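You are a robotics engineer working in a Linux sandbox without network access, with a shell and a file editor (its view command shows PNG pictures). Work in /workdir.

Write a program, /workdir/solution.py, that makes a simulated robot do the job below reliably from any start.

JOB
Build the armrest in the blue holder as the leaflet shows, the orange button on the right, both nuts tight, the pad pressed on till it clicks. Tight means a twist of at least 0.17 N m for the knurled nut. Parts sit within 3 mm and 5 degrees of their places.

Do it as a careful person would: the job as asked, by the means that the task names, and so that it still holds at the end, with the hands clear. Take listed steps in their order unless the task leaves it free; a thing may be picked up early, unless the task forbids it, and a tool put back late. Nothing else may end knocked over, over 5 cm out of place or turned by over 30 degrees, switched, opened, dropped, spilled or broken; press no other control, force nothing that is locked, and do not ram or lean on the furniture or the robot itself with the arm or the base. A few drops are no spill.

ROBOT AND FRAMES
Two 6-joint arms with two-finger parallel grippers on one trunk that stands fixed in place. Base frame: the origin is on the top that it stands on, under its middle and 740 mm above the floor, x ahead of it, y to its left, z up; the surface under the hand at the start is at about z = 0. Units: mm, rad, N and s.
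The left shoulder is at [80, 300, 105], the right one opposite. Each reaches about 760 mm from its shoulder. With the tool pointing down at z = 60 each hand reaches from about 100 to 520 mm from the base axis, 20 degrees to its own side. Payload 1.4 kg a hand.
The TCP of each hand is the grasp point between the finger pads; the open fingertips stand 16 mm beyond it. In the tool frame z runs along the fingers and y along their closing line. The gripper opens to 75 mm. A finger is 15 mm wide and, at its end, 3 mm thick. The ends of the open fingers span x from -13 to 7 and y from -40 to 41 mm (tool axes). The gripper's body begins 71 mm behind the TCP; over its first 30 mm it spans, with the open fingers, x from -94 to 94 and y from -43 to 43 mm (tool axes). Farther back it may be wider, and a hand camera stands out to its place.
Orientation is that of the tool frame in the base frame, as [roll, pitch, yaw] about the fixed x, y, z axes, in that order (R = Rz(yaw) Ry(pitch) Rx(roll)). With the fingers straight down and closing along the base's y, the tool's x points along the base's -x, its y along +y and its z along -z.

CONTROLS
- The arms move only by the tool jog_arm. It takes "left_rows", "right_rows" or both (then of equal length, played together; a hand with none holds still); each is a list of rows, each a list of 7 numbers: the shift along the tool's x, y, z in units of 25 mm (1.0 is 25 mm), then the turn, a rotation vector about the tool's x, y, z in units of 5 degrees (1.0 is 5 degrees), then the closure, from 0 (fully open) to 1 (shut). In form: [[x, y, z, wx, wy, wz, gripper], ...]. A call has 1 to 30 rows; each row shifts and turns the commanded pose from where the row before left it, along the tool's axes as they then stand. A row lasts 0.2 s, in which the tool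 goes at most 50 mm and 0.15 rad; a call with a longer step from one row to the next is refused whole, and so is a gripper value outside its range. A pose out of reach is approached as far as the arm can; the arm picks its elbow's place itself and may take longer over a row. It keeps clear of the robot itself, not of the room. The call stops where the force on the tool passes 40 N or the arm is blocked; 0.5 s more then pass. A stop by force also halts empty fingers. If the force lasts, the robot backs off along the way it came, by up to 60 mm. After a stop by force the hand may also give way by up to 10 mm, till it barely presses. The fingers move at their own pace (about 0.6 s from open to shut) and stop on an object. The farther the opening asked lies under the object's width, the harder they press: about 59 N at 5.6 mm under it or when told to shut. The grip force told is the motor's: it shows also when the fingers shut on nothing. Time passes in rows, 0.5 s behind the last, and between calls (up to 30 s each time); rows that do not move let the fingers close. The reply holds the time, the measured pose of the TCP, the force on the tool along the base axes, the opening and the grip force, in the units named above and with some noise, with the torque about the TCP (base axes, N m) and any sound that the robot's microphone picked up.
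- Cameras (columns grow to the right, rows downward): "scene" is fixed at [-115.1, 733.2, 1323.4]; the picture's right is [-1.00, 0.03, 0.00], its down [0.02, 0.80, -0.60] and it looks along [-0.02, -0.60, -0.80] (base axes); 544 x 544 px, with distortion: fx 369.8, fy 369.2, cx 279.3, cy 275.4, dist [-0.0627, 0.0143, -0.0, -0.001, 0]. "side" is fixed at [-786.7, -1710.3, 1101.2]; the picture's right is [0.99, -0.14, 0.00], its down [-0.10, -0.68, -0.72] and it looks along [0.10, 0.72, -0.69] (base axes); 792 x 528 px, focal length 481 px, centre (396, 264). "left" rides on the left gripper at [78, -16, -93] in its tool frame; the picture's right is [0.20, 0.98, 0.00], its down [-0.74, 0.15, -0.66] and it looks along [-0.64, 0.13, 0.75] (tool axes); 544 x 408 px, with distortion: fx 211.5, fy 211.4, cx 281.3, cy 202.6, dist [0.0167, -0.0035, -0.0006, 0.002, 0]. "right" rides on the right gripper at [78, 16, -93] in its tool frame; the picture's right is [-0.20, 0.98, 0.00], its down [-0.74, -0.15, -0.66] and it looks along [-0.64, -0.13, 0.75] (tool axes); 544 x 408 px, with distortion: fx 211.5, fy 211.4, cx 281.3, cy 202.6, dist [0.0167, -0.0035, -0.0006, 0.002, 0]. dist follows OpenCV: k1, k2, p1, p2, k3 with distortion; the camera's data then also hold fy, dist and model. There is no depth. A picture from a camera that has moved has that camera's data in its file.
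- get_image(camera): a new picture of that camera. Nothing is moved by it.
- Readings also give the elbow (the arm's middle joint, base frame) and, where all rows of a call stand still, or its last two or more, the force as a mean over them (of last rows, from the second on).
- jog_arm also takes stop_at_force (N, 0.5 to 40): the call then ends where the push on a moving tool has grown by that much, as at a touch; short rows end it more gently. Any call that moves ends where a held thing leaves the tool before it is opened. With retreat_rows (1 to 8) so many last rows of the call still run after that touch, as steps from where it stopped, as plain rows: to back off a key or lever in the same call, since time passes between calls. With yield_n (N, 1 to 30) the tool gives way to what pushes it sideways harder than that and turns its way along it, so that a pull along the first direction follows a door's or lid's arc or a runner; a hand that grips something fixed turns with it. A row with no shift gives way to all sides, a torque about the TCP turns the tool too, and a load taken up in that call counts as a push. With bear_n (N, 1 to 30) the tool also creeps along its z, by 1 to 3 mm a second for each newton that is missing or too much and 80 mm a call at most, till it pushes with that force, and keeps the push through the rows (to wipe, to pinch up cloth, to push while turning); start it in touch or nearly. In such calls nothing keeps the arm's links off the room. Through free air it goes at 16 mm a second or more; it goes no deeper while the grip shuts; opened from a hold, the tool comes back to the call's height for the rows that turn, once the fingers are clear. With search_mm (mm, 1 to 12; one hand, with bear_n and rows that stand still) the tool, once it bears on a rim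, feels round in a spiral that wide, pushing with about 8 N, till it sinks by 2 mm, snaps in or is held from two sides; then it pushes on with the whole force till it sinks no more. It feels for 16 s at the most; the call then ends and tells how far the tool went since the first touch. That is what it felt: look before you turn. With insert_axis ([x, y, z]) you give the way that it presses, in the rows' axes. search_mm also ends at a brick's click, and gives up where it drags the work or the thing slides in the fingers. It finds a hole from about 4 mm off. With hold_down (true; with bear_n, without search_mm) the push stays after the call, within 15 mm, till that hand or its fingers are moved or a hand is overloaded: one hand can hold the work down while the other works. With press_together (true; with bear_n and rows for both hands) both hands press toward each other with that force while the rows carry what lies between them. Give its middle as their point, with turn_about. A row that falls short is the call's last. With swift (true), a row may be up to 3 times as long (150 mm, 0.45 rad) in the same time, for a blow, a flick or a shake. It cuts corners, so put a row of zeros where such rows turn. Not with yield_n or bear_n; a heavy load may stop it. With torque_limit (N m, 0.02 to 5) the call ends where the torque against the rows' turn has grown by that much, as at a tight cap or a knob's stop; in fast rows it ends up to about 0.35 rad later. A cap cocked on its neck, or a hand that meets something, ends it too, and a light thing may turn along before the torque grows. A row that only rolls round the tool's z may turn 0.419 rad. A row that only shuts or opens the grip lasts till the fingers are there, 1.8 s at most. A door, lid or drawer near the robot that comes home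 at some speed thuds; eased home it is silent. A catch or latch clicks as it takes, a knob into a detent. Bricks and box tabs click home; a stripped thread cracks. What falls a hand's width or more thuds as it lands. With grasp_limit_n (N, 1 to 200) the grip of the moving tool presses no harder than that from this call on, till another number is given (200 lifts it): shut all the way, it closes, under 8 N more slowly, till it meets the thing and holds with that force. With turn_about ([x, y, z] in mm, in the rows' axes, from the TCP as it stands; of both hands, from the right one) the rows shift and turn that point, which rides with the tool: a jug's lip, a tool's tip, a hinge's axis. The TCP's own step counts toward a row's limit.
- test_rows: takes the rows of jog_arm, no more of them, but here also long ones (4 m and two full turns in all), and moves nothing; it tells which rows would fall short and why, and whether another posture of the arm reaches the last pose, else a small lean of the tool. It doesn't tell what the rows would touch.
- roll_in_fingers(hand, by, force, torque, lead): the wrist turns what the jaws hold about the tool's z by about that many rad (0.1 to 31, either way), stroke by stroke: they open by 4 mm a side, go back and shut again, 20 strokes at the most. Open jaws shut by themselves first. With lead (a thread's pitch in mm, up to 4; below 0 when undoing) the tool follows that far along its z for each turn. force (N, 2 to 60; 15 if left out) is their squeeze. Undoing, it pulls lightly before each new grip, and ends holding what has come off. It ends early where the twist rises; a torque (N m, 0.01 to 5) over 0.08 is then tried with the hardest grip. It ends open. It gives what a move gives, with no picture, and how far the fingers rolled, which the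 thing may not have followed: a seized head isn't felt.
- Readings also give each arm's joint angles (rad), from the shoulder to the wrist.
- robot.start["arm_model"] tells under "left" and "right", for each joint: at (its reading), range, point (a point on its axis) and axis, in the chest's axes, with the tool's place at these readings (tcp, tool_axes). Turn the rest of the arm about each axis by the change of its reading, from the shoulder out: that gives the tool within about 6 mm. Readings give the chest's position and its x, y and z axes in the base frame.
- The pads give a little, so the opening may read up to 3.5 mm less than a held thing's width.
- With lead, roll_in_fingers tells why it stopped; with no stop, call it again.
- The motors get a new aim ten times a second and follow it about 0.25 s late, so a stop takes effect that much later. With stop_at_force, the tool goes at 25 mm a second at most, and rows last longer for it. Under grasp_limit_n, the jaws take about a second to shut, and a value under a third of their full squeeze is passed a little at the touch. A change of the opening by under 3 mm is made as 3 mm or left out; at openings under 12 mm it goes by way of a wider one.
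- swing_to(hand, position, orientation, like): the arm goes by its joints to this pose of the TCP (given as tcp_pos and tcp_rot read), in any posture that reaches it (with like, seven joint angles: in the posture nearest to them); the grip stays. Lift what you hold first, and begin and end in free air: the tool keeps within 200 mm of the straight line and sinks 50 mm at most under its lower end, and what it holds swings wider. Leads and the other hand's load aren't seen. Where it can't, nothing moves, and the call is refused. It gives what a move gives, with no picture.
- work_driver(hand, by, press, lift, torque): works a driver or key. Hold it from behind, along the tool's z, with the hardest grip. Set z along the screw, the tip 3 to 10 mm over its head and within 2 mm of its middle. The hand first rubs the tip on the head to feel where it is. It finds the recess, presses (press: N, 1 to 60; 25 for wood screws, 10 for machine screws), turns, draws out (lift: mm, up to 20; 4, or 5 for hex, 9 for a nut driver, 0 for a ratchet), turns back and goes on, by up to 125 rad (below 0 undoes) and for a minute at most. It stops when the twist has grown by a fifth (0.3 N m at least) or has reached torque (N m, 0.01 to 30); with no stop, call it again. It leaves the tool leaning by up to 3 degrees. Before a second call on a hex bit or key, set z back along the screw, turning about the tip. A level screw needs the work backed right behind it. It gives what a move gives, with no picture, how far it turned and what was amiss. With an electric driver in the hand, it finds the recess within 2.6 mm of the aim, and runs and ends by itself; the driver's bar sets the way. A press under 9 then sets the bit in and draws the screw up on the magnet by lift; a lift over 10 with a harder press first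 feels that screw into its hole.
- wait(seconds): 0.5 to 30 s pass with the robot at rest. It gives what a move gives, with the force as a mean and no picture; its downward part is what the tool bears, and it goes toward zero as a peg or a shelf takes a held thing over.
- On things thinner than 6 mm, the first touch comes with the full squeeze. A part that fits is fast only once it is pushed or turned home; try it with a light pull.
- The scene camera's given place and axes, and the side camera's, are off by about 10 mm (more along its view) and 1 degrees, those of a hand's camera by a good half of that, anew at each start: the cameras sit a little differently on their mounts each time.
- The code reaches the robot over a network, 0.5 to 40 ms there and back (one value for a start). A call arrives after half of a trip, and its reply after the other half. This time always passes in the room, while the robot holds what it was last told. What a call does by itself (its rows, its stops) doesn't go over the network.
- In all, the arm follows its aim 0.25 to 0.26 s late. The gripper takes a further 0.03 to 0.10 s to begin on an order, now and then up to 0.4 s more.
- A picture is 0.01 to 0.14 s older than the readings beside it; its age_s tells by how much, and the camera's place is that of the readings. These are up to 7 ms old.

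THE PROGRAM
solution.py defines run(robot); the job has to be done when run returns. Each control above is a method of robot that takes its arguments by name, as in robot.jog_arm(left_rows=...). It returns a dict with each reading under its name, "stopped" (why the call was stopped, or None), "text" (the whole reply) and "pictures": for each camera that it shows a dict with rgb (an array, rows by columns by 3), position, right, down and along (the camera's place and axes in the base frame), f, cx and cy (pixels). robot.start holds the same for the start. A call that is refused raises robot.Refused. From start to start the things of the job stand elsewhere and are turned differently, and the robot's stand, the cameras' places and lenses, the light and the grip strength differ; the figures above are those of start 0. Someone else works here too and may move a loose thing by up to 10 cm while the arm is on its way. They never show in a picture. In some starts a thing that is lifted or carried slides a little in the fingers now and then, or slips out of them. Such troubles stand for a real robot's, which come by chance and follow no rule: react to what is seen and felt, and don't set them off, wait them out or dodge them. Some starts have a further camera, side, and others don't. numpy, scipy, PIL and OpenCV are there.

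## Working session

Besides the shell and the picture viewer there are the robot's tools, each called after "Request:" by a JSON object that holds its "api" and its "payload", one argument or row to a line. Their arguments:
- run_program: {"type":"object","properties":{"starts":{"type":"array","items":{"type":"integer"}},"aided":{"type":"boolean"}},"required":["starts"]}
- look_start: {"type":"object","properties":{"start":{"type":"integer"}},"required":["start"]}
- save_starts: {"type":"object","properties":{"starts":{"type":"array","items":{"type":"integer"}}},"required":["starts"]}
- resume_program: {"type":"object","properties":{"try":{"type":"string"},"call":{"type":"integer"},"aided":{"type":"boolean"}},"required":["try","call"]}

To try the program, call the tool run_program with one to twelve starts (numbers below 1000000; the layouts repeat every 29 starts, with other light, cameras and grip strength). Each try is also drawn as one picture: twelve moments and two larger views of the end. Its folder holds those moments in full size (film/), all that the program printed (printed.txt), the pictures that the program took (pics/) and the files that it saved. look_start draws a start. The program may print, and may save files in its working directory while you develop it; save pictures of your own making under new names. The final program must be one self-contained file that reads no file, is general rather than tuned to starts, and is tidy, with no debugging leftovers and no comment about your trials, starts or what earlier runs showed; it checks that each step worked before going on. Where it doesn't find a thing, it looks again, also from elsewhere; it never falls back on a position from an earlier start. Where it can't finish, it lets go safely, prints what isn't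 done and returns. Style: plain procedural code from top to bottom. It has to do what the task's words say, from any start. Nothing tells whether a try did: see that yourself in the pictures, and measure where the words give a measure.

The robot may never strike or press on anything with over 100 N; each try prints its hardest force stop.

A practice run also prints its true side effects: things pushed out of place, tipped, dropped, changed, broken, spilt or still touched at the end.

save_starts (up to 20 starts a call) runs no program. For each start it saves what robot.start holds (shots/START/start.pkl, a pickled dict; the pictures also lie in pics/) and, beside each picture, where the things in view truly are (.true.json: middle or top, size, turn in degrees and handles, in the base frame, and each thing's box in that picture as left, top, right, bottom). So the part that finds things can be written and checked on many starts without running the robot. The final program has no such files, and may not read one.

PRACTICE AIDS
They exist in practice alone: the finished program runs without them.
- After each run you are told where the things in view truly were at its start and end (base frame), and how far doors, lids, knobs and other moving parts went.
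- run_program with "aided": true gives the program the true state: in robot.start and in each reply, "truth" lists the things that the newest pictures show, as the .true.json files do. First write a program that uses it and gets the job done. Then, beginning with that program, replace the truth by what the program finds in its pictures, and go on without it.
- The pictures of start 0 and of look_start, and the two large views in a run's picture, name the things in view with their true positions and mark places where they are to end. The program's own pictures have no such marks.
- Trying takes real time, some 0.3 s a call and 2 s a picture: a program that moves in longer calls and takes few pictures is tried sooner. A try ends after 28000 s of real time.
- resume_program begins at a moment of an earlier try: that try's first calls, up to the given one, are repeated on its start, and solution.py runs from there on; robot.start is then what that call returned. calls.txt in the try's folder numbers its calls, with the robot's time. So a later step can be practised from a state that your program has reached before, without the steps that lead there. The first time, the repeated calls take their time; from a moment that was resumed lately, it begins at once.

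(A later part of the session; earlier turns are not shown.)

```bash
cd /workdir; cat src/h_z_look.py src/d_arm.py
```

```text
# ---------------------------------------------------------------- looking

def virtual_shot(hand, q):
    """The picture, without its pixels, that the hand's camera would take from there."""
    arm = state.arms[hand]
    stance = SimpleNamespace(hand=hand, motors=motor_angles(hand, q), way=np.zeros(6), opening=arm.opening, burden=arm.burden,
                             drift=np.zeros(6))
    return place_shot(SimpleNamespace(hand=hand, stances={hand: stance, OTHER[hand]: stance_of(OTHER[hand])},
                                      lens=arm.lens, dist=arm.dist, size=arm.size))


def viewpoints(hand, targets, distances, wanted=200):
    """Random joint angles, clear of everything, from which the camera faces one of the targets; and its way to it."""
    arm, draw, count, found = state.arms[hand], state.rng.uniform, 2000, np.zeros((0, 9))
    for _ in range(wanted // 15):
        target = state.rng.choice(targets, count)
        R = pointing(np.arctan2(*(target - FOOT[hand]).T[1::-1]) + draw(-1.6, 1.6, count), draw(-10, 105, count) * DEG,
                     draw(-1.9, 1.9, count))
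        sight = unit(np.c_[draw(-.4, .4, count), draw(-.65, -.3, count), np.ones(count)]) @ arm.mount[:3, :3].T
        sight *= draw(*distances, (count, 1))
        q = solve_joints(hand, frame(target - (R @ (arm.mount[:3, 3] + sight)[..., None])[..., 0], R))
        able = np.flatnonzero(joint_margin(hand, q) > .05)[:250]
        able = able[travel_room(hand, q[able]) > 20]
        found = np.vstack([found, np.c_[q[able], (R[able] @ sight[able, :, None])[..., 0]]])
        if len(found) >= wanted:
            break
    return found[:wanted, :6], found[:wanted, 6:]


def look_over(hand, points, distances, count, subject=None):
    """Takes pictures from those viewpoints which together pin the points down best."""
    park(OTHER[hand])
    q = viewpoints(hand, points, distances, 150 + 50 * count)[0]
    blockers = [thing for thing in state.things.values() if thing is not subject]
    gains = np.zeros((len(q), len(points), 3, 3), np.float32)
    for i, shot in enumerate(virtual_shot(hand, joints) for joints in q):
        rays = shot.pose[:3, 3] - points
        weights = unhidden(shot, points, blockers) * unit(rays)[:, 2].clip(0) * (distances[1] / norm(rays)) ** 2
        gains[i] = (np.eye(3) - unit(rays)[:, None] * unit(rays)[..., None]) * weights[:, None, None]
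    known, chosen, shots = np.eye(3) * .3, [], []
    for _ in range(min(count, len(q))):
        worth = np.log(np.linalg.det(known + gains)).sum(1)
        worth[chosen] = -np.inf
        chosen.append(worth.argmax())
        known = known + gains[chosen[-1]]
    while chosen:
        nearest = chosen.pop(abs(q[chosen] - state.arms[hand].q).max(1).argmin())
        try:
            travel(hand, q[nearest])
        except Trouble:
            continue
        shots.append(take(hand))
    return shots


# ---------------------------------------------------------------- surveying the table

def spots_in(region, step):
    return np.array([(x, y, 10.) for x in np.arange(region[0][0] + step, region[0][1] - step, step)
                     for y in np.arange(region[1][0] + step, region[1][1] - step / 2, step)])


def calibrate(shots, ties, reaches=(10, 8, 6, 4, 3, 2, 2)):
    """Fits the arms' errors and the places of the things found so far to all the pictures."""
    things = [thing for thing in state.things.values() if thing.name not in ("leaflet", "wall")]
    for thing in things:
        stand(thing)
    fit(shots, things, [np.multiply(thing.spread, (10, 10, .45, 1, 1, 2)) for thing in things], reaches, ties=ties)
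    if "leaflet" in state.things:
        settle(shots, state.things["leaflet"])


def take_stock(shots):
    """Calibrates the arms and finds whatever is still missing, the large things first."""
    ties = common_features(shots)
    if "holder" not in state.things:
        fit(shots, [], [], (30, 30, 20, 20, 14, 10, 7, 5, 3, 2, 2), ties=ties)
    if "leaflet" not in state.things:
        find_leaflet(shots, ties)
    for names, least in ((("holder", "pad"), .3), (("column", "cover", "board", "stand", "bracket"), .33), (KINDS, .4)):
        for name in names:
            if name in state.missing and name != "leaflet":
                find(shots, name, least=least, sure=least + .25)
        calibrate(shots, ties)
        if "holder" in state.things and "leaflet" in state.things:
            along = turn(2, heading(state.things["holder"].pose))
            state.things["wall"] = new_thing("wall", frame(state.things["leaflet"].pose[:3, 3] + along @ (110, 0, 0), along))


def around(points, margin):
    """The region of the table that reaches that far beyond the points."""
    return np.clip(np.c_[points.min(0) - margin, points.max(0) + margin][:2], *np.array(WHOLE_TABLE).T[..., None])


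def look_round(region, distances, count):
    """Pictures of a region of the table, up to count from each hand that is near it."""
    spots, shots = spots_in(region, 50), []
    for hand in HANDS:
        own = spots[spots[:, 1] * MIRROR[hand] < 200]
        if len(own) > len(spots) / 3:
            shots += look_over(hand, own, distances, count)
    return shots


def survey():
    """Looks over the table until the holder and the large things are found, and calibrates the arms."""
    shots = []
    for hand in HANDS:
        play(hand, rows_for(hand, [state.arms[hand].motors - (0, .4, 0, 0, 0, 0)]))
    for distances, count in (((250, 520), 13), ((200, 400), 8), ((200, 400), 6)):
        shots += look_round(WHOLE_TABLE, distances, count)
        take_stock(shots)
        if all(SHAPES[KINDS[name]].reach < 40 for name in state.missing):
            break
    if "holder" in state.missing or "leaflet" in state.missing:
        raise Trouble("the holder and the leaflet are not both to be seen")
    holder = state.things["holder"]
    for hand in HANDS:
        shots += look_over(hand, carry(holder.pose, holder.shape.outline), (120, 240), 4, holder)
    calibrate(shots, common_features(shots), (6, 4, 3, 2, 2))
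    note(state.reading)
    for name in list(state.missing):
        if not find(shots, name) and name in ("board", "stand"):
            del state.missing[name]
    borne = [carry(thing.pose, thing.shape.corners) for thing in standing(state.things["wall"]) + FOOT_PLATES]
    state.table = ConvexHull(np.vstack(borne)[:, :2]).equations  # there is table at least between the things that it bears


def seek(name):
    """Looks for a missing part, first round where it was last, then all over the table."""
    last = state.missing[name]
    rounds = [(WHOLE_TABLE, (200, 400), 10), (WHOLE_TABLE, (150, 330), 13)]
    for region, distances, count in rounds if last is None else [(around(last, 150), (170, 320), count) for count in (5, 8)] + rounds:
        if find(look_round(region, distances, count), name, region):
            return
    raise Trouble(f"the {name} is nowhere to be seen")


def find_hole(shots, column):
    """Turns the column's model end for end if the hole for the button shows better on the other side."""
    adjust(shots, column)
    poses, shown = (column.pose, half_turned(column.shape, column.pose)), []
    for pose in poses:
        column.pose = pose
        shown.append(support(shots, column, holes_only=True)[0])
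    print("  holes", np.array(shown))
    column.pose = poses[int(shown[1] > shown[0] + .15)]


def inspect(name):
    """Makes sure from close by where a loose part is and how it rests."""
    thing = state.things[name]
    shape, outline = thing.shape, carry(thing.pose, thing.shape.outline)
    hand = min(HANDS, key=lambda hand: abs(norm(outline.mean(0) - FOOT[hand]) - 250))
    shots = look_over(hand, outline, (125 + shape.reach / 2, 180 + shape.reach), 3, thing)
    settle(shots, thing)
    if shape.spins == ROUND or thing.support < .62:
        forget(thing, outline)
        if not find(shots, name, around(outline, 20), least=.45 if shape.coiled else .52, sure=1):
            raise Trouble(f"the {name} is not where it was")
    thing = state.things[name]
    print("  inspect", name, hand, len(shots), carry(thing.pose, shape.middle), round(np.arccos(thing.pose[2, 2]) / DEG), thing.spread is LOOSE, round(thing.support, 2))
    if name == "column":
        find_hole(shots, thing)


# ---------------------------------------------------------------- the robot's own body

FULL_OPENING = 75.
FINGER_LEVELS = ((15.6, (-6.7, 5), (0, 2.9)), (-11.6, (-30.4, 5.4), (.9, 7.4)), (-38, (-54.6, 5.5), (2.6, 18.3)),
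                 (-54, (-92, 6), (3, 26)))
FINGER = [np.vstack([oblong(x, y, z) for z, x, y in pair]) for pair in zip(FINGER_LEVELS, FINGER_LEVELS[1:])]
FINGERS = {side: shape(*[piece * (1, side, 1) for piece in FINGER], spacing=3, edges_above=-34) for side in (1, -1)}
FINGER_BALLS = np.array([(x, thick / 2, z, thick / 2) for z, back, thick in (
    (14.2, -8, 3), (9, -12.5, 4), (2, -18.5, 5.2), (-7, -26.5, 6.8), (-18, -36, 10), (-30, -47, 15), (-43, -68, 21))
    for x in np.linspace(back + thick / 2, 5.4 - thick / 2, 3 + (z < 0))])
BODY_BALLS = np.array([(x, y, -72, 18) for x in (-80, -57, -33, -10) for y in (-32, -11, 11, 32)]
                      + [(-44, 0, z, 38) for z in (-110, -140, -170)]
                      + [(x, 0, -122 + x / 6, 14) for x in (0, 22, 44, 66)], float)
# Spheres round the links: the joint before, the distances along the link and towards its back, and the radius.
UPPER_ARM_RADIUS = 50.
LINK_BALLS = np.array([(3, 37, 0, 40), (3, 74, 0, 38), (3, 74, 42, 36), (3, 74, 68, 38), (3, 35, 38, 32)]
                      + [(2, 252 - 40 * i, 9.8 * i, 40) for i in range(6)] + [(2, 20, 35, 46)]
                      + [(1, 44 * i, 0, UPPER_ARM_RADIUS) for i in range(1, 7)])
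SURE_RADIUS, LOW_THINGS = 230., 16.
BEARINGS = turn(2, np.arange(-60, 61, 10) * DEG)[..., 0].T
PARKED = np.array([-1., -.55, 1.72, 1.35, 1.57, 0.])
WRIST_OFF_AXIS = 65.  # any nearer to the first joint's axis, and the tool's pose no longer tells where the elbow is
MAST = np.vstack([(0, 0, 0, 60), np.linspace((0, 0, 40, 32), (0, 0, 160, 32), 4), np.linspace((-14, 0, 100, 32), (-164, 0, 518, 32), 11),
                  (-162, 0, 580, 45), (-162, 0, 650, 45), (-89, 0, 588, 45)])
FIXTURES = [np.array([[*FOOT[hand][:2], z, 62] for z in (0, 50, 100)]) for hand in HANDS] + [MAST]
FOOT_PLATES, BARRED_TO_HANDS = (
    [SimpleNamespace(shape=shape(box), pose=frame(FOOT[hand] * (1, 1, 0)), hand=None) for hand in HANDS]
    for box in (block(84, 210, (0, 22)), block(84, 222, (0, 66))))


def hand_balls(hand, opening):
    """Spheres (x, y, z, radius in tool axes) that stand for the gripper and its camera."""
    finger = FINGER_BALLS + (0, opening / 2, 0, 0)
    return np.vstack([finger, finger * (1, -1, 1, 1), BODY_BALLS, (86, 18 * MIRROR[hand], -104, 22)])


def arm_balls(hand, q, opening):
    """Centres and radii of the spheres that stand for a whole arm, for one or many sets of joint angles."""
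    points, axes, T = linkage(hand, q)
    balls = hand_balls(hand, opening)
    starts = points[..., LINK_BALLS[:, 0].astype(int), :]
    along = unit(points[..., LINK_BALLS[:, 0].astype(int) + 1, :] - starts)
    links = starts + LINK_BALLS[:, 1:2] * along + LINK_BALLS[:, 2:3] * np.cross(along, axes[..., 1:2, :])
    return np.concatenate([carry(T, balls[:, :3]), links], -2), np.r_[balls[:, 3], LINK_BALLS[:, 3]]


def padded(centres, radii):
    """Fewer and larger spheres for an arm, which the other arm's must not touch."""
    links = len(radii) - len(LINK_BALLS)
    kept = np.r_[1:links:3, links:len(radii)]
    return centres[..., kept, :], (radii + 12 + np.r_[np.zeros(links), 35 * (LINK_BALLS[:, 0] == 2)])[kept]


def room_to(things, centres, radii, table=0.):
    """The distance of each sphere from the nearest of the things and from a table at that height."""
    room = centres[..., 2] - radii - table
    radii = np.broadcast_to(radii, room.shape)
    for thing in things:
        local = carry(inverse(thing.pose), centres)
        near = norm(local - thing.shape.middle) < thing.shape.reach + radii + 40
        if near.any():
            room[near] = np.minimum(room[near], depth(thing.shape.pieces, local[near]) - radii[near])
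    return room


def room_between(centres, radii, balls):
    """The least distance between each set of spheres and some fixed spheres."""
    squares = (centres ** 2).sum(-1)[..., None] - 2 * centres @ balls[:, :3].T + (balls[:, :3] ** 2).sum(-1)
    return (np.sqrt(np.maximum(squares, 0)) - balls[:, 3] - radii[:, None]).min((-1, -2))


def standing(*but):
    """The things that have been found and that no hand holds."""
    return [thing for thing in state.things.values() if thing.hand is None and not any(thing is b for b in but)]


def robot_room(hand, q, centres, radii, other_q=None):
    """The distance of an arm's spheres from the mast, the arms' feet, its own axis and the other arm."""
    arm, other = state.arms[hand], state.arms[OTHER[hand]]
    balls = np.column_stack(padded(*arm_balls(other.hand, other.q if other_q is None else other_q, other.opening)))
    grip, (points, _, tool) = slice(-len(LINK_BALLS)), linkage(hand, q)
    as_read = carry(linkage(hand, q - arm.errors[OFFSET], as_read=True)[2] @ inverse(tool), centres[..., grip, :])
    return np.min([room_between(centres, radii, MAST), norm(points[..., 4, :2] - FOOT[hand][:2]) - WRIST_OFF_AXIS,
                   room_between(centres, radii + 25, FIXTURES[HANDS.index(other.hand)]),
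                   room_between(centres[..., :-13, :], radii[:-13] + 10, FIXTURES[HANDS.index(hand)]),
                   room_between(*padded(centres, radii), balls),
                   room_to(BARRED_TO_HANDS, as_read, radii[grip], -np.inf).min(-1)], 0)


def room_to_unseen(hand, centres, radii):
    """The distance of an arm's spheres from wherever the things that have not been found might stand."""
    height = max([SHAPES[KINDS[name]].corners[:, 2].max() for name in state.missing if name != "leaflet"], default=0)
    room = (centres[..., 2] - radii - height)[..., radii < UPPER_ARM_RADIUS].min(-1)
    if "leaflet" in state.missing:
        room = np.minimum(room, (state.sure_room - centres @ BEARINGS - radii[:, None]).min((-1, -2)))
    return room


def travel_room(hand, q):
    """The free room round the arm, and round what it holds, at each set of joint angles."""
    arm, other = state.arms[hand], state.arms[OTHER[hand]]
    centres, radii = arm_balls(hand, q, arm.opening)
    others = standing() + ([SimpleNamespace(shape=other.load.shape, pose=other.pose @ other.load.pose)] if other.load else [])
    room = np.min([room_to(others, centres, radii, LOW_THINGS).min(-1), robot_room(hand, q, centres, radii),
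                   room_to_unseen(hand, centres, radii)], 0)
    if arm.load:
        outline = carry(linkage(hand, q)[2] @ arm.load.pose, arm.load.shape.outline)
        balls = np.vstack(FIXTURES + [np.column_stack(arm_balls(other.hand, other.q, other.opening))[1::2]])
        room = np.min([room, room_to(others, outline, 0.).min(-1),
                       room_between(outline, np.full(outline.shape[-2], 5.), balls)], 0)
    return room


# ---------------------------------------------------------------- calibration model

GEAR_PLAY = np.array([.0028, .001, .0012, .0012, .0016, .0012])


def true_angles(hand, motors, way, burden):
    """Where the links are when the motors read so and last went that way."""
    errors = state.arms[hand].errors
    return motors + errors[OFFSET] + errors[SAG] * own_weight(hand, motors, burden) + errors[SLACK] * way


def motor_angles(hand, q, way=0.):
    motors = q - state.arms[hand].errors[OFFSET]
    return motors + q - true_angles(hand, motors, way, state.arms[hand].burden)


def joint_margin(hand, q):
    """How far the motors stay from their limits (below zero: out of reach)."""
    motors = q - state.arms[hand].errors[OFFSET]
    return np.minimum(motors - LOWEST, HIGHEST - motors).min(-1)


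def note(reading):
    """Takes over a reply's readings."""
    state.reading = reading
    for hand, arm in state.arms.items():
        read = frame(reading[hand + "_tcp_pos"], Rotation.from_euler("xyz", reading[hand + "_tcp_rot"]).as_matrix())
        motors = solve_joints(hand, read, as_read=True)
        arm.way = np.clip(arm.way + (motors - arm.motors) / GEAR_PLAY, -1, 1)
        arm.motors, arm.read, arm.opening = motors, read, reading[hand + "_width"]
        arm.q = true_angles(hand, motors, arm.way, arm.burden)
        arm.pose = linkage(hand, arm.q)[2]
    return reading


def connect(robot):
    state.robot, state.things, state.missing, state.fitted = robot, {}, dict.fromkeys(KINDS), []
    for hand in HANDS:
        state.arms[hand] = SimpleNamespace(hand=hand, errors=USUAL_ERRORS.copy(), motors=np.zeros(6), way=np.zeros(6),
                                           closure=0., load=None, grip=0., burden=np.zeros(4), stance=None, visited=[PARKED], stops=[],
                                           lag=USUAL_LAG.copy(), lag_doubt=np.diag(LAG_SPREAD ** 2))
    note(robot.start)
    for arm in state.arms.values():
        arm.command, arm.way = arm.read, np.zeros(6)
        picture = robot.start["pictures"][arm.hand]
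        arm.mount, arm.size = inverse(arm.read) @ camera_place(picture), picture["rgb"].shape
        arm.lens = np.array([[picture["f"], 0, picture["cx"]], [0, picture.get("fy", picture["f"]), picture["cy"]], [0, 0, 1]])
        arm.dist = np.array(picture.get("dist", np.zeros(5)), float)
    balls = np.vstack([np.column_stack(arm_balls(hand, state.arms[hand].q, FULL_OPENING)) for hand in HANDS]
                      + [np.r_[FOOT[hand], SURE_RADIUS] for hand in HANDS])
    state.sure_room = (balls[:, :3] @ BEARINGS + balls[:, 3:]).max(0)  # no wall can be nearer than what the arms take up


# ---------------------------------------------------------------- moving

# A soft joint rests away from its command by its friction, a bias, its give under the hand's weight and under the load,
# and the further friction that comes with the torque on it.
STIFFNESS = np.array([80., 80., 80., 10., 10., 10.])
LANDING_SPREAD = np.array([.0025, .003, .004, .003, .0025, .0025])
USUAL_LAG = np.r_[.0075, .0044, .0072, .011, .011, .0115, 0, .002, 0, 0, 0, 0, .08, 1, 1]
LAG_SPREAD = np.r_[np.full(6, .002), np.full(6, .007), .05, .3, .25]
HAND_WEIGHT, GEAR_LOSS, LOAD_FIGURE = np.array([0., 0., -40., 1.]), np.array([0, .174, .135, .055, .163, 0]), 13


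def lag_terms(hand, motors, ways):
    """What each of the arm's lag figures adds to the command, for the motors to get there going those ways."""
    burden = state.arms[hand].burden
    torques = [-load_torque(hand, motors, HAND_WEIGHT), -load_torque(hand, motors, burden),
               ways * GEAR_LOSS * abs(own_weight(hand, motors, burden))]
    return np.concatenate([np.eye(6) * ways[..., None], np.eye(6) + 0 * ways[..., None],
                           np.stack(torques, -1) / STIFFNESS[:, None]], -1)


def learn_lag(hand, command, ways, moved):
    """Updates the lag figures from where the joints that were to move have come to rest; slow moves tell most."""
    arm, used = state.arms[hand], ways != 0
    terms = lag_terms(hand, arm.motors, ways)[used]
    seen = (command - arm.motors + .003 * ways * (moved * ways < .001))[used]
    fading = .04 * (np.arange(len(arm.lag)) < 12)
    lag = arm.lag + fading * (USUAL_LAG - arm.lag)
    doubt = arm.lag_doubt + np.diag(fading * LAG_SPREAD ** 2)
    spread = terms @ doubt @ terms.T + np.diag(((1.5 * LANDING_SPREAD) ** 2 + (.08 * moved) ** 2)[used])
    gain, most = doubt @ terms.T @ np.linalg.inv(spread), 2.5 * np.sqrt(np.diag(spread))
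    arm.lag, arm.lag_doubt = lag + gain @ (seen - terms @ lag).clip(-most, most), doubt - gain @ terms @ doubt


def forget_lag(arm, figure):
    arm.lag_doubt[figure], arm.lag_doubt[:, figure] = 0, 0
    arm.lag[figure], arm.lag_doubt[figure, figure] = USUAL_LAG[figure], LAG_SPREAD[figure] ** 2


def spaced(hand, start, waypoints, pace):
    """Motor angles, one set for each row, along straight lines in joint space through the waypoints."""
    path = []
    for last, goal in zip([start, *waypoints], waypoints):
        poses = linkage(hand, np.linspace(last, goal, 9), as_read=True)[2]
        steps = np.array([gap(a, b) for a, b in zip(poses, poses[1:])])
        count = int(8 * max(norm(steps[:, :3]).max() / 48, norm(steps[:, 3:]).max() / .145) / pace) + 1
        path += list(np.linspace(last, goal, count + 1)[1:])


def rows_for(hand, commands):
    """Rows that lead the commanded pose through the motor angles."""
    arm, rows = state.arms[hand], []
    path = spaced(hand, solve_joints(hand, arm.command, as_read=True), commands, 1.)
    for T in linkage(hand, path, as_read=True)[2]:
        step = inverse(arm.command) @ T
        shift, spin = step[:3, 3].round(1), Rotation.from_matrix(step[:3, :3]).as_rotvec().round(4)
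        arm.command = arm.command @ frame(shift, Rotation.from_rotvec(spin).as_matrix())
        rows.append([*shift / 25, *spin / (5 * DEG), arm.closure])
    return rows


def command_anew(hand):
    """Sets the commanded pose afresh, to hold the arm where it is, after rows that were not carried out."""
    arm = state.arms[hand]
    motors = (arm.motors + lag_terms(hand, arm.motors, np.zeros(6)) @ arm.lag).clip(LOWEST, HIGHEST)
    for T in (linkage(hand, motors, as_read=True)[2], arm.read):
        arm.command = T
        try:
            return note(state.robot.swing_to(hand=hand, position=list(T[:3, 3]), like=list(np.insert(motors, 2, 0)),
                                             orientation=list(Rotation.from_matrix(T[:3, :3]).as_euler("xyz"))))
        except state.robot.Refused:
            continue
    return None


def play(hand, rows, **options):
    """Sends the rows; returns why they were cut short, if they were."""
    for first in range(0, len(rows), 30):
        try:
            reply = note(state.robot.jog_arm(**{hand + "_rows": rows[first:first + 30]}, **options))
        except state.robot.Refused:
            command_anew(hand)
            return "refused"
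        state.clicks += "snap" in reply["text"].partition("heard:")[2]
        if reply["stopped"] or "out of reach" in reply["text"]:
            state.arms[hand].stops.append(state.arms[hand].pose)
            command_anew(hand)
            return reply["stopped"] or "out of reach"
    return None


def still(hand, count):
    return [[0.] * 6 + [state.arms[hand].closure]] * count


def drive(hand, path, free=True, forces=np.zeros(3), at=np.zeros(3), **options):
    """Leads the motors along a path, each command ahead by the joint's lag; in free air that lag is learnt.

    With forces, one for each pose on the path, the arm also pushes that way at that point.
    """
    arm = state.arms[hand]
    trail = np.vstack([arm.motors, path])
    ways = np.sign(np.diff(trail, axis=0).round(4))
    pushing = forces @ jacobian(hand, arm.q, at)[:3] / 1000 / STIFFNESS
    commands = path + pushing + lag_terms(hand, path, ways) @ arm.lag
    taking_up_friction = commands[0] - path[0] + arm.motors
    commands = np.vstack([taking_up_friction, commands]).clip(LOWEST - .03, HIGHEST + .03)
    stopped = play(hand, rows_for(hand, commands) + still(hand, 1), **options)
    if free and not stopped:
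        learn_lag(hand, commands[-1], ways[-1] * (ways[-1] == ways[-2:][0]), (arm.motors - trail[-3:][0]))
    return stopped


def leg_is_free(hand, a, b, wanted):
    """Whether the straight line in joint space keeps the wanted room, or at least what its ends have."""
    count = int(abs(b - a).max() / .03) + 3
    room = travel_room(hand, np.linspace(a, b, count))
    away = np.linspace(0, abs(b - a).max(), count) * 40
    return (room >= np.minimum(wanted, np.minimum(room[0] - 1 + away, room[-1] - 1 + away[::-1]))).all()


def route(hand, goal, wanted=22.):
    """Waypoints in joint space from the arm's place to the goal, clear of everything that is known."""
    start = state.arms[hand].q
    if leg_is_free(hand, start, goal, wanted):
        return [goal]
    ends = linkage(hand, np.array([start, goal]))[2]
    raised = [solve_joints(hand, shifted(T, UP * rise - back * T[:3, 2])) for T in ends
              for rise, back in ((40, 0), (90, 0), (160, 0), (0, 50), (50, 50), (120, 50))]
    near = np.repeat([start, goal], 20, 0) + state.rng.normal(size=(40, 6)) * (.12, .15, .15, .2, .25, .3) - (0, .1, .1, 0, 0, 0)
    tilted = [q - (0, back, 0, up, 0, 0) for q in (start, goal) for back, up in ((.15, 0), (.35, .1), (.6, .2))]
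    spread = state.rng.normal(size=(160, 6)) * (.4, .35, .35, .35, .35, .5) - (0, .35, .1, .1, 0, 0)
    between = start + (goal - start) * state.rng.random((160, 1)) + spread * np.linspace(.3, 1.5, 160)[:, None]
    nodes = np.vstack([state.arms[hand].visited[-12:], raised, tilted, near, between])
    nodes = nodes[joint_margin(hand, nodes) > .02]
    nodes = np.vstack([start, goal, nodes[travel_room(hand, nodes) > wanted][:100]])
    lengths = norm((nodes[:, None] - nodes) * (1.5, 1.5, 1.2, .8, .8, .5)) + .1
    checked = set()
    for _ in range(400):
        costs, before = dijkstra(lengths, indices=0, return_predecessors=True)
        if not np.isfinite(costs[1]):
            break
        path = [1]
        while path[0]:
            path.insert(0, before[path[0]])
        for i, j in zip(path, path[1:]):
            if (i, j) not in checked and not leg_is_free(hand, nodes[i], nodes[j], wanted):
                lengths[i, j] = lengths[j, i] = np.inf
                break
            checked.add((i, j))
        else:
            return list(nodes[path[1:]])
    if wanted > 10:
        return route(hand, goal, wanted / 2)
    raise Trouble(f"no free way for the {hand} arm")


def travel(hand, q):
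    """Moves the arm through free air to these joint angles."""
    arm = state.arms[hand]
    waypoints = route(hand, q)
    arm.visited += waypoints
    if drive(hand, spaced(hand, arm.motors, list(motor_angles(hand, np.array(waypoints))), .55 if arm.load else .85)):
        raise Trouble(f"the {hand} arm was stopped on its way")
```

```bash
cd /workdir; cat src/i_handle.py src/j_nuts.py
```

```text
# ---------------------------------------------------------------- watching

IN_HAND, SLIP = (2.5, 1.5, 2.5, 2.5, 4, 2.5), (6, .3, 6, .5, 6, .5)
ON_SEAT, NEW_STANCE, SAME_STANCE = (.5, .5, .2, .2, .2, .4), (3, .45), (1.2, .25)
BETWEEN_PADS = np.array([0., 0., 5.])


def assembly():
    """The holder and the parts that have been fitted, the last one first."""
    return [state.things[name] for name in ["holder", *state.fitted][::-1]]


def share_seen(shot, thing, point, radius):
    """The share of the thing's edges round about a point that the camera sees."""
    weights = thing.shape.length / (1 + (norm(carry(pose_in(shot, thing), thing.shape.at) - point) / radius) ** 4)
    return weights[visible_edges(shot, thing)[0]].sum() / weights.sum()


def take_post(hand, base, joint, tool_poses, first_eye):
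    """Puts this hand where its camera sees the joint from another side than the first eye does.

    It keeps clear of the other hand at those poses.
    """
    worker = state.arms[OTHER[hand]]
    thing, first_sight = worker.load, unit(joint - first_eye)
    centres, radii = padded(*arm_balls(worker.hand, solve_joints(worker.hand, np.array(tool_poses)), FULL_OPENING))
    swept = np.column_stack([centres.reshape(-1, 3), np.tile(radii, len(centres))])
    outline = carry(np.array(tool_poses) @ thing.pose, thing.shape.outline).reshape(-1, 3)
    swept = np.vstack([swept, np.c_[outline, np.full(len(outline), 12)]])
    for distances in ((130, 220), (190, 300), (280, 420)):
        q, sights = viewpoints(hand, joint[None], distances, 300)
        clear = room_between(*padded(*arm_balls(hand, q, state.arms[hand].opening)), swept) > 5
        q, sights = q[clear], sights[clear]
        sideways = np.cross(unit(sights), first_sight)
        worth = (norm(sideways) + 2 * abs(sideways[:, 2])) * norm(sights[:, :2]) / norm(sights) ** 2
        ranked = []
        for i in np.argsort(-worth)[:30]:
            shot = virtual_shot(hand, q[i])
            seen = [share_seen(shot, part, joint, 10 + thing.shape.reach / 2) for part in (thing, base)]
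            ranked.append((worth[i] * np.prod(seen), i))
        for merit, i in sorted(ranked, reverse=True)[:3]:
            try:
                if merit > 0:
                    return travel(hand, q[i])
            except Trouble:
                continue
    return None


def fit_at_assembly(shots, thing, spread, fresh):
    """Fits a thing, and the cameras' places, to pictures that show it near the assembly."""
    built = [part for part in assembly() if part is not thing]
    for shot in shots if fresh else ():
        align(shot, built)
    fit(shots, [thing, *built], [spread] + [ON_SEAT] * len(built), (7, 6, 5, 4, 3, 2, 2) if fresh else (5, 3, 2, 2),
        NEW_STANCE if fresh else SAME_STANCE, blind=.3)


def as_reached(shot, pose):
    """A pose that the picture shows, in terms of the joint readings of the arm that took it."""
    stance = shot.stances[shot.hand]
    return linkage(shot.hand, stance.q)[2] @ inverse(stance.pose) @ pose


# ---------------------------------------------------------------- picking up and setting down

GRIP_TOLERANCE = np.array([1.5, 1.5, 1.2, .03, .03, .03])


def back_off(hand, opening, by=BACK_OFF):
    """Opens the fingers and draws them back."""
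    arm = state.arms[hand]
    set_fingers(hand, opening)
    while by > 5 and joint_margin(hand, solve_joints(hand, backed(arm.pose, by))) < .03:
        by -= 8
    glide(hand, gap(arm.pose, backed(arm.pose, by)), step=14)


def unload(hand):
    """Counts the hand as empty; returns what it held."""
    arm = state.arms[hand]
    thing, arm.load, arm.burden = arm.load, None, np.zeros(4)
    thing.pose, thing.hand = arm.pose @ thing.pose, None
    return thing


def check_grip(hand):
    """Gives the held thing up for lost if the fingers have shut."""
    arm = state.arms[hand]
    if arm.opening < arm.grip * .4:
        thing = unload(hand)
        forget(thing, [thing.origin, thing.pose[:3, 3]])
        raise Trouble(f"the {thing.name} has slipped out of the fingers")


def pick_up(thing, move):
    """Grips the thing as planned and lifts it."""
    hand, arm = move.hand, state.arms[move.hand]
    park(OTHER[hand])
    hold, expected = move.hold, thing.pose
    arm.closure = 1 - opening_for(move.width) / FULL_OPENING
    travel(hand, solve_joints(hand, backed(thing.pose @ hold)))
    for stand_off in (12, 0):
        shot = take(hand)
        recover([shot], thing, thing.spread, (3, 3, 1.5, .3, .3, 1), [thing.pose], .55)
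        shown, length = support([shot], thing)
        print("  pick", thing.name, np.array((shown, length)), gap(expected, thing.pose) / (1, 1, 1, DEG, DEG, DEG), state.robot.n)
        if shown < (.2 if thing.shape.coiled else .48) and length > 30:
            thing.pose = expected
            raise Trouble(f"the {thing.name} is not where it was")
        thing.pose, arm.stance.drift = as_reached(shot, thing.pose), np.zeros(6)
        steer(hand, backed(thing.pose @ hold, stand_off), GRIP_TOLERANCE * (1 + stand_off / 6))
    arm.grip = set_fingers(hand, 0)
    print("  width", arm.grip, gap(arm.pose, thing.pose @ hold))
    if not max(move.width - 4.5, 2) < arm.grip < move.width + 2:
        back_off(hand, max(opening_for(move.width), min(arm.grip + 8, FULL_OPENING)))
        raise Trouble(f"the {thing.name} is not between the fingers")
    thing.origin, held = thing.pose[:3, 3], inverse(arm.pose) @ thing.pose
    thing.pose = shifted(inverse(hold), (held @ hold)[:3, 3] * (1, 0, 1))
    thing.hand, arm.load = hand, thing
    arm.burden = thing.shape.mass * np.r_[carry(thing.pose, thing.shape.centre), 1]
    forget_lag(arm, LOAD_FIGURE)
    glide(hand, np.r_[0, 0, 36, 0, 0, 0.])
    look_at_load(hand)


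def look_at_load(hand, shots=None):
    """Measures, by default with the hand's own camera, how the held thing sits in the fingers; returns how far it has slid."""
    check_grip(hand)
    arm = state.arms[hand]
    thing, before = arm.load, arm.load.pose
    swings = np.array((0, 0, 14, -14, 28, -28, 42, -42, 56, -56, 70, -70, 84, -84)) * DEG
    guesses = frame(BETWEEN_PADS, turn(1, swings)) @ frame(-BETWEEN_PADS) @ before
    recover(shots or [take(hand)], thing, IN_HAND, SLIP, [] if thing.shape.coiled else guesses, .72)
    arm.burden = thing.shape.mass * np.r_[carry(thing.pose, thing.shape.centre), 1]
    print("  in hand", round(thing.support, 2), gap(before, thing.pose) / (1, 1, 1, DEG, DEG, DEG), state.robot.n)
    return norm(carry(thing.pose, thing.shape.corners) - carry(before, thing.shape.corners)).max()


def let_go(hand):
    """Opens the fingers round the held thing and draws them back."""
    arm = state.arms[hand]
    check_grip(hand)
    arm.burden = np.zeros(4)
    drive(hand, arm.motors[None])
    unload(hand)
    back_off(hand, opening_for(arm.grip + 1))


def costs_at(hand, goals, rise):
    """How awkward it is to lower the held thing by rise onto each of the goals and to let go of it there."""
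    arm = state.arms[hand]
    return awkwardness(hand, goals @ inverse(arm.load.pose), ((0, 0), (BACK_OFF, 0), (0, rise)), arm.opening + 8, standing(),
                       arm.load.shape.mass)


def aim_for(hand, goal, rise):
    """Of the like poses of the held thing at the goal, the one that suits the arm best."""
    thing = state.arms[hand].load
    goals = spun(thing.shape, goal)
    margins = joint_margin(hand, solve_joints(hand, along_path(goals @ inverse(thing.pose), ((0, 0), (0, rise))))).min(0)
    if margins.max() < .02:
        raise Trouble(f"the {thing.name} is held in a way that does not suit its place")
    costs = np.min([costs_at(hand, shifted(goals, UP * short), rise - short) + 4 * short for short in (0, 2.5, 5)], 0)
    return goals[costs.argmin() if np.isfinite(costs.min()) else margins.argmax()]


def hover(hand, goal, rise, more=(0,)):
    """Carries the held thing to rise above the goal, or more if it can; returns the like of the goal that it is over."""
    thing = state.arms[hand].load
    for _ in range(4):
        goal = aim_for(hand, goal, rise)
        q = solve_joints(hand, shifted(goal, UP * np.add(rise, more)[:, None]) @ inverse(thing.pose))
        travel(hand, q[joint_margin(hand, q) > .02][0])
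        if look_at_load(hand) < 8:
            return goal
    raise Trouble(f"the {thing.name} keeps sliding in the fingers")


def set_on_table(hand, spot):
    """Lowers the held thing until the table bears it and lets go."""
    arm = state.arms[hand]
    park(OTHER[hand])
    thing, spot = arm.load, hover(hand, spot, 25)
    steer(hand, shifted(spot, UP * 5) @ inverse(thing.pose), GRIP_TOLERANCE * 1.5)
    glide(hand, gap(arm.pose, shifted(spot, UP * -3) @ inverse(thing.pose)), step=4, free=False)
    print("  on table", gap(arm.pose @ thing.pose, spot))
    let_go(hand)
    thing.pose, thing.spread = shifted(spot, (thing.pose - spot)[:3, 3] * (1, 1, 0)), ON_TABLE


def lift_clear(hand):
    """Lifts the held thing off whatever it is on."""
    arm, rises = state.arms[hand], np.arange(0., 140, 5)
    look_at_load(hand)
    tools = shifted(arm.pose, UP * rises[:, None])
    room = room_to(standing(), carry(tools @ arm.load.pose, arm.load.shape.outline), 0.).min(-1)
    room[joint_margin(hand, solve_joints(hand, tools)) < .03] = -np.inf
    if room[0] < 8 and np.isfinite(room.max()):
        glide(hand, np.r_[UP * rises[room.clip(None, 8).argmax()], 0, 0, 0], free=False)


def put_down(hand):
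    """Sets the held thing on a free part of the table; if the grip allows no better, aslant, to settle by itself."""
    thing = state.arms[hand].load
    lift_clear(hand)
    for slant in (0, 20, 40, 70):
        spots = free_spots(thing, 200, range(len(thing.shape.rests)))
        axes = turn(2, state.rng.uniform(0, 2 * np.pi, len(spots)))
        spots = frame(spots[:, :3, 3], axes @ turn(0, slant * DEG) @ axes.transpose(0, 2, 1) @ spots[:, :3, :3])
        spots = shifted(spots, -UP * carry(spots, thing.shape.corners)[..., 2:].min(1))
        costs = costs_at(hand, spun(thing.shape, spots), 25).min(-1) - 4 * spots[:, 2, 2]
        if costs.min() < RISKY / 2:
            set_on_table(hand, spots[costs.argmin()])
            return slant and forget(thing, [thing.pose[:3, 3]])
    raise Trouble(f"there is no place to put the {thing.name} down")


# ---------------------------------------------------------------- guiding a part onto its seat

def worst_support(shots, things):
    """The support for the things in that picture which shows enough of them and bears them out least."""
    shown, lengths = np.array([[support([shot], thing) for thing in things] for shot in shots]).T
    return ((shown * lengths).sum(0) / (lengths.sum(0) + 1e-6))[lengths.sum(0) > 40].min(initial=1.)


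def locate(hand, shots, fresh):
    """Finds where the held thing is against the assembly, in pictures of which the first is the hand's own."""
    thing, stance, best = state.arms[hand].load, shots[0].stances[hand], (-1,)
    for attempt in range(3):
        if attempt == 2 and not thing.shape.coiled:
            look_at_load(hand, shots)
        for shot in shots[1:] if attempt == 2 else ():
            align(shot, [thing], 11)
        fit_at_assembly([place_shot(shot) for shot in shots], thing, np.multiply(IN_HAND, .5), fresh or attempt)
        merit = min(worst_support(shots, [thing]) + .3 * thing.shape.coiled, worst_support(shots, assembly()) + .05)
        if merit - .04 * attempt > best[0]:
            best = merit - .04 * attempt, thing.pose, stance.drift
        _, thing.pose, stance.drift = best
        if best[0] > .64:
            break
    return pose_in(place_shot(shots[0]), thing)


def bring_over(hand, base, step):
    """Takes the held thing to just above the base and posts the other hand to watch; returns the seat on the base."""
    arm, watcher = state.arms[hand], OTHER[hand]
    low = hover(hand, shifted(base.pose @ step.seat, UP * step.stop), step.entry + 7 - step.stop, (25, 15, 5, 0))
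    seat, tool = shifted(low, -UP * step.stop), low @ inverse(arm.load.pose)
    height, joint = (arm.pose @ arm.load.pose - seat)[2, 3], seat[:3, 3] + UP * step.entry
    steer(hand, shifted(tool, UP * (min(step.entry + 12, height) - step.stop)), GRIP_TOLERANCE * 3)
    seat, shots = inverse(base.pose) @ seat, [take(hand)]
    for _ in range(1 if support(shots, base)[1] > 80 else 2):
        take_post(watcher, base, joint, [arm.pose, tool, backed(tool)], shots[-1].pose[:3, 3])
        shots.append(take(watcher))
    return seat, shots


def measure(hand, base, seat, first_shots=None):
    """Looks with both cameras; returns the nudge that would seat the held thing, and where that thing is."""
    check_grip(hand)
    thing, shots = state.arms[hand].load, first_shots or [take(hand), take(OTHER[hand])]
    now = locate(hand, shots, fresh=bool(first_shots))
    error = gap(now, base.pose @ seat)
    print("  guide", thing.name, (error / (1, 1, 1, DEG, DEG, DEG)).round(1), [[float(round(support([s], t)[0], 2)) for s in shots] for t in (thing, base)], state.robot.n)
    if norm(error[:2]) > 30 or norm(error[3:5]) > 14 * DEG:
        raise Trouble(f"the {thing.name} has slid in the fingers")
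    return error, now[:3, 3]


def enter(hand, base, seat, step, shots):
    """Lines the held thing up above the point where it meets the base, and lowers it a little beyond that point."""
    shape = state.arms[hand].load.shape
    tolerance = np.array([step.play, step.play, 2.5, .02, .02, .1 if shape.spins == ROUND else step.play / shape.reach])
    for attempt in range(12):
        error, point = measure(hand, base, shifted(seat, (step.ahead, 0, 0)), None if attempt else shots)
        high = -error[2] > step.entry + 7
        ready = attempt and not high and (abs(error / tolerance)[[0, 1, 3, 4, 5]] < 1 + attempt / 8).all()
        error[2] += max(step.entry - 7, step.stop) if ready else step.entry + 3.5
        tolerance[2] = 1.2 if high else 2.5
        if trim(hand, error, point, tolerance, free=not ready and error[2] < 2.5):
            break
        if ready:
            return
    raise Trouble(f"the {step.name} cannot be lined up")


def lower(hand, base, seat, step):
    """Lowers the held thing along its guide as long as it follows; returns whether it got down, and its height."""
    lowest, eased, stalls = np.inf, False, 0
    for _ in range(10):
        error, point = measure(hand, base, seat)
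        height, aside = -error[2], norm(error[:2])
        stalled, inside = height > lowest - .5, height < step.entry - 2.5
        if aside < 6.5 and height < step.stop + (min(4, step.entry / 3) if stalled else 1.2):
            return True, height
        stalls = stalls + 1 if stalled else 0
        if aside > (2 + step.play + (step.entry - height) / 30 if inside else 1.5 * step.play) or stalls > 4 * inside:
            break
        askew = inside and norm(error[3:5]) > .025 and not eased
        down = 0 if askew else min(height - step.stop + 3, 8 + (step.entry - height) * .6 if inside else 4)
        lowest, eased = min(lowest, height), askew
        if glide(hand, np.r_[error[:2], -down, error[3:]], point, step=5, free=False):
            raise Trouble(f"the {step.name} was stopped on its way down")
    return False, height


def slide_on(hand, base, seat, step, shots):
    """Lines the held thing up and lowers it as far as the step says, backing up where it meets the rim."""
    for attempt in range(3):
        enter(hand, base, seat, step, None if attempt else shots)
        down, height = lower(hand, base, seat, step)
        if down:
            return
        glide(hand, np.r_[UP * (step.entry + 9 - height), 0, 0, 0], free=False)
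    raise Trouble(f"the {step.name} does not go onto the {step.base}")


def guide_on(hand, step):
    """Guides the held thing onto its base and lets go; after a failure the other hand watches from elsewhere."""
    base = state.things[step.base]
    for tries_left in (2, 1, 0):
        seat, shots = bring_over(hand, base, step)
        try:
            slide_on(hand, base, seat, step, shots)
            return let_go(hand)
        except Trouble as trouble:
            if not (tries_left and state.arms[hand].load):
                raise
            print(f"Trying again: {trouble}.")
            lift_clear(hand)
            park(OTHER[hand])


# ---------------------------------------------------------------- tightening a nut

PITCH, THREAD_LENGTH, NUT_OPENING = 1., 6., 34.
FREE_TWIST, FIRM_TWIST = .14, .33  # N m: what the motors feel while the nut runs free, and how much more once it is tight


def plan_strokes(nut):
    """The hand and the hold, and the headings between which it can turn the nut farthest in one stroke."""
    headings, best = -np.arange(72) * 5 * DEG, SimpleNamespace(sweep=30 * DEG, hand=None)
    lowest = carry(state.things["cover"].pose, (0, 0, 27))[2]
    for hand, lean in itertools.product(HANDS, (38, 45, 52, 60)):
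        R = pointing(0, lean * DEG)
        hold = frame(9 * UP - R @ (-1, 0, 11.5), R)
        tools = frame(nut.pose[:3, 3] + UP * (lowest - nut.pose[2, 3]), turn(2, headings)) @ hold
        path = ((0, 0), (0, THREAD_LENGTH), (25, THREAD_LENGTH))
        able = awkwardness(hand, tools, path, NUT_OPENING, standing(nut)) < RISKY
        runs = np.argmin([np.roll(able, -i) for i in range(60)], 0)
        sweep = (runs.max() - 1) * 5 * DEG
        if sweep > best.sweep + 3 * DEG:
            best = SimpleNamespace(hand=hand, hold=hold, first=headings[runs.argmax()], sweep=sweep)
    if best.hand is None:
        raise Trouble("no hand can turn the nut")
    return best


def stroke(plan, centre, first, last, sink=0.):
    """Turns the hand about the nut between two shares of its sweep; returns the twist that the motors feel."""
    shares = np.linspace(first, last, int(abs(last - first) * plan.sweep / .12) + 2)[1:]
    places = centre - sink * UP * np.linspace(0, 1, len(shares) + 1)[1:, None]
    q = solve_joints(plan.hand, frame(places, turn(2, plan.first - shares * plan.sweep)) @ plan.hold)
    if joint_margin(plan.hand, q).min() < 0 or drive(plan.hand, motor_angles(plan.hand, q), free=last < first):
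        raise Trouble("the hand was stopped while turning the nut")
    return state.reading[plan.hand + "_ft_torque"][2]


def run_down(nut):
    """Runs the nut down its stud stroke by stroke; returns whether it has come to resist firmly."""
    plan = plan_strokes(nut)
    hand, arm = plan.hand, state.arms[plan.hand]
    start, twists = frame(R=turn(2, plan.first)) @ plan.hold, nut.twists[hand]
    park(OTHER[hand])
    arm.closure = 1 - NUT_OPENING / FULL_OPENING
    travel(hand, solve_joints(hand, backed(shifted(start, nut.pose[:3, 3]), 25)))
    shot = take(hand)
    fit_at_assembly([shot], nut, (.7, .7, .5, .5, .5, .1), fresh=True)
    centre, near_end, firm = as_reached(shot, nut.pose)[:3, 3], nut.turns > 1, False
    for _ in range(int(9 * 2 * np.pi / plan.sweep)):
        steer(hand, shifted(start, centre), GRIP_TOLERANCE * 1.2)
        if not 18.5 < set_fingers(hand, 0) < 24:
            break
        sink = PITCH * plan.sweep / (2 * np.pi) * (nut.turns < THREAD_LENGTH / PITCH)
        shares = np.linspace(0, 1, 8 if near_end else 2)
        for first, last in zip(shares, shares[1:]):
            twists.append(stroke(plan, centre, first, last, sink + (nut.turns < .7)))
            extra = np.array(twists[-3:]) - np.median(twists[:8] if len(twists) > 4 else FREE_TWIST)
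            firm = near_end and (extra[-1] > FIRM_TWIST or extra.min() > .75 * FIRM_TWIST)
            if firm:
                break
        across = arm.pose[:3, 1] * (1, 1, 0)
        centre = centre - sink * UP + .5 * across * ((carry(arm.pose @ inverse(plan.hold), np.zeros(3)) - centre) @ across)
        nut.pose, nut.turns = shifted(nut.pose, -sink * last * UP), nut.turns + last * plan.sweep / (2 * np.pi)
        near_end = extra[-1] > .09 or nut.turns > THREAD_LENGTH / PITCH + .3
        print("  stroke", round(nut.turns, 2), twists[-1], arm.opening, centre, state.robot.n)
        if firm:
            break
        set_fingers(hand, NUT_OPENING)
        stroke(plan, centre, 1, 0)
    back_off(hand, NUT_OPENING, 25)
    return firm


def tighten(nut):
    """Turns the nut until it is tight."""
    nut.turns, nut.twists = 0., {hand: [] for hand in HANDS}
    for _ in range(4):
        try:
            if run_down(nut):
                return
        except Trouble as trouble:
            print(f"Trying again: {trouble}.")
            for hand in HANDS:
                if norm((state.arms[hand].pose - nut.pose)[:3, 3]) < 45:
                    back_off(hand, NUT_OPENING, 25)
    raise Trouble(f"the {nut.name} does not get tight")
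```

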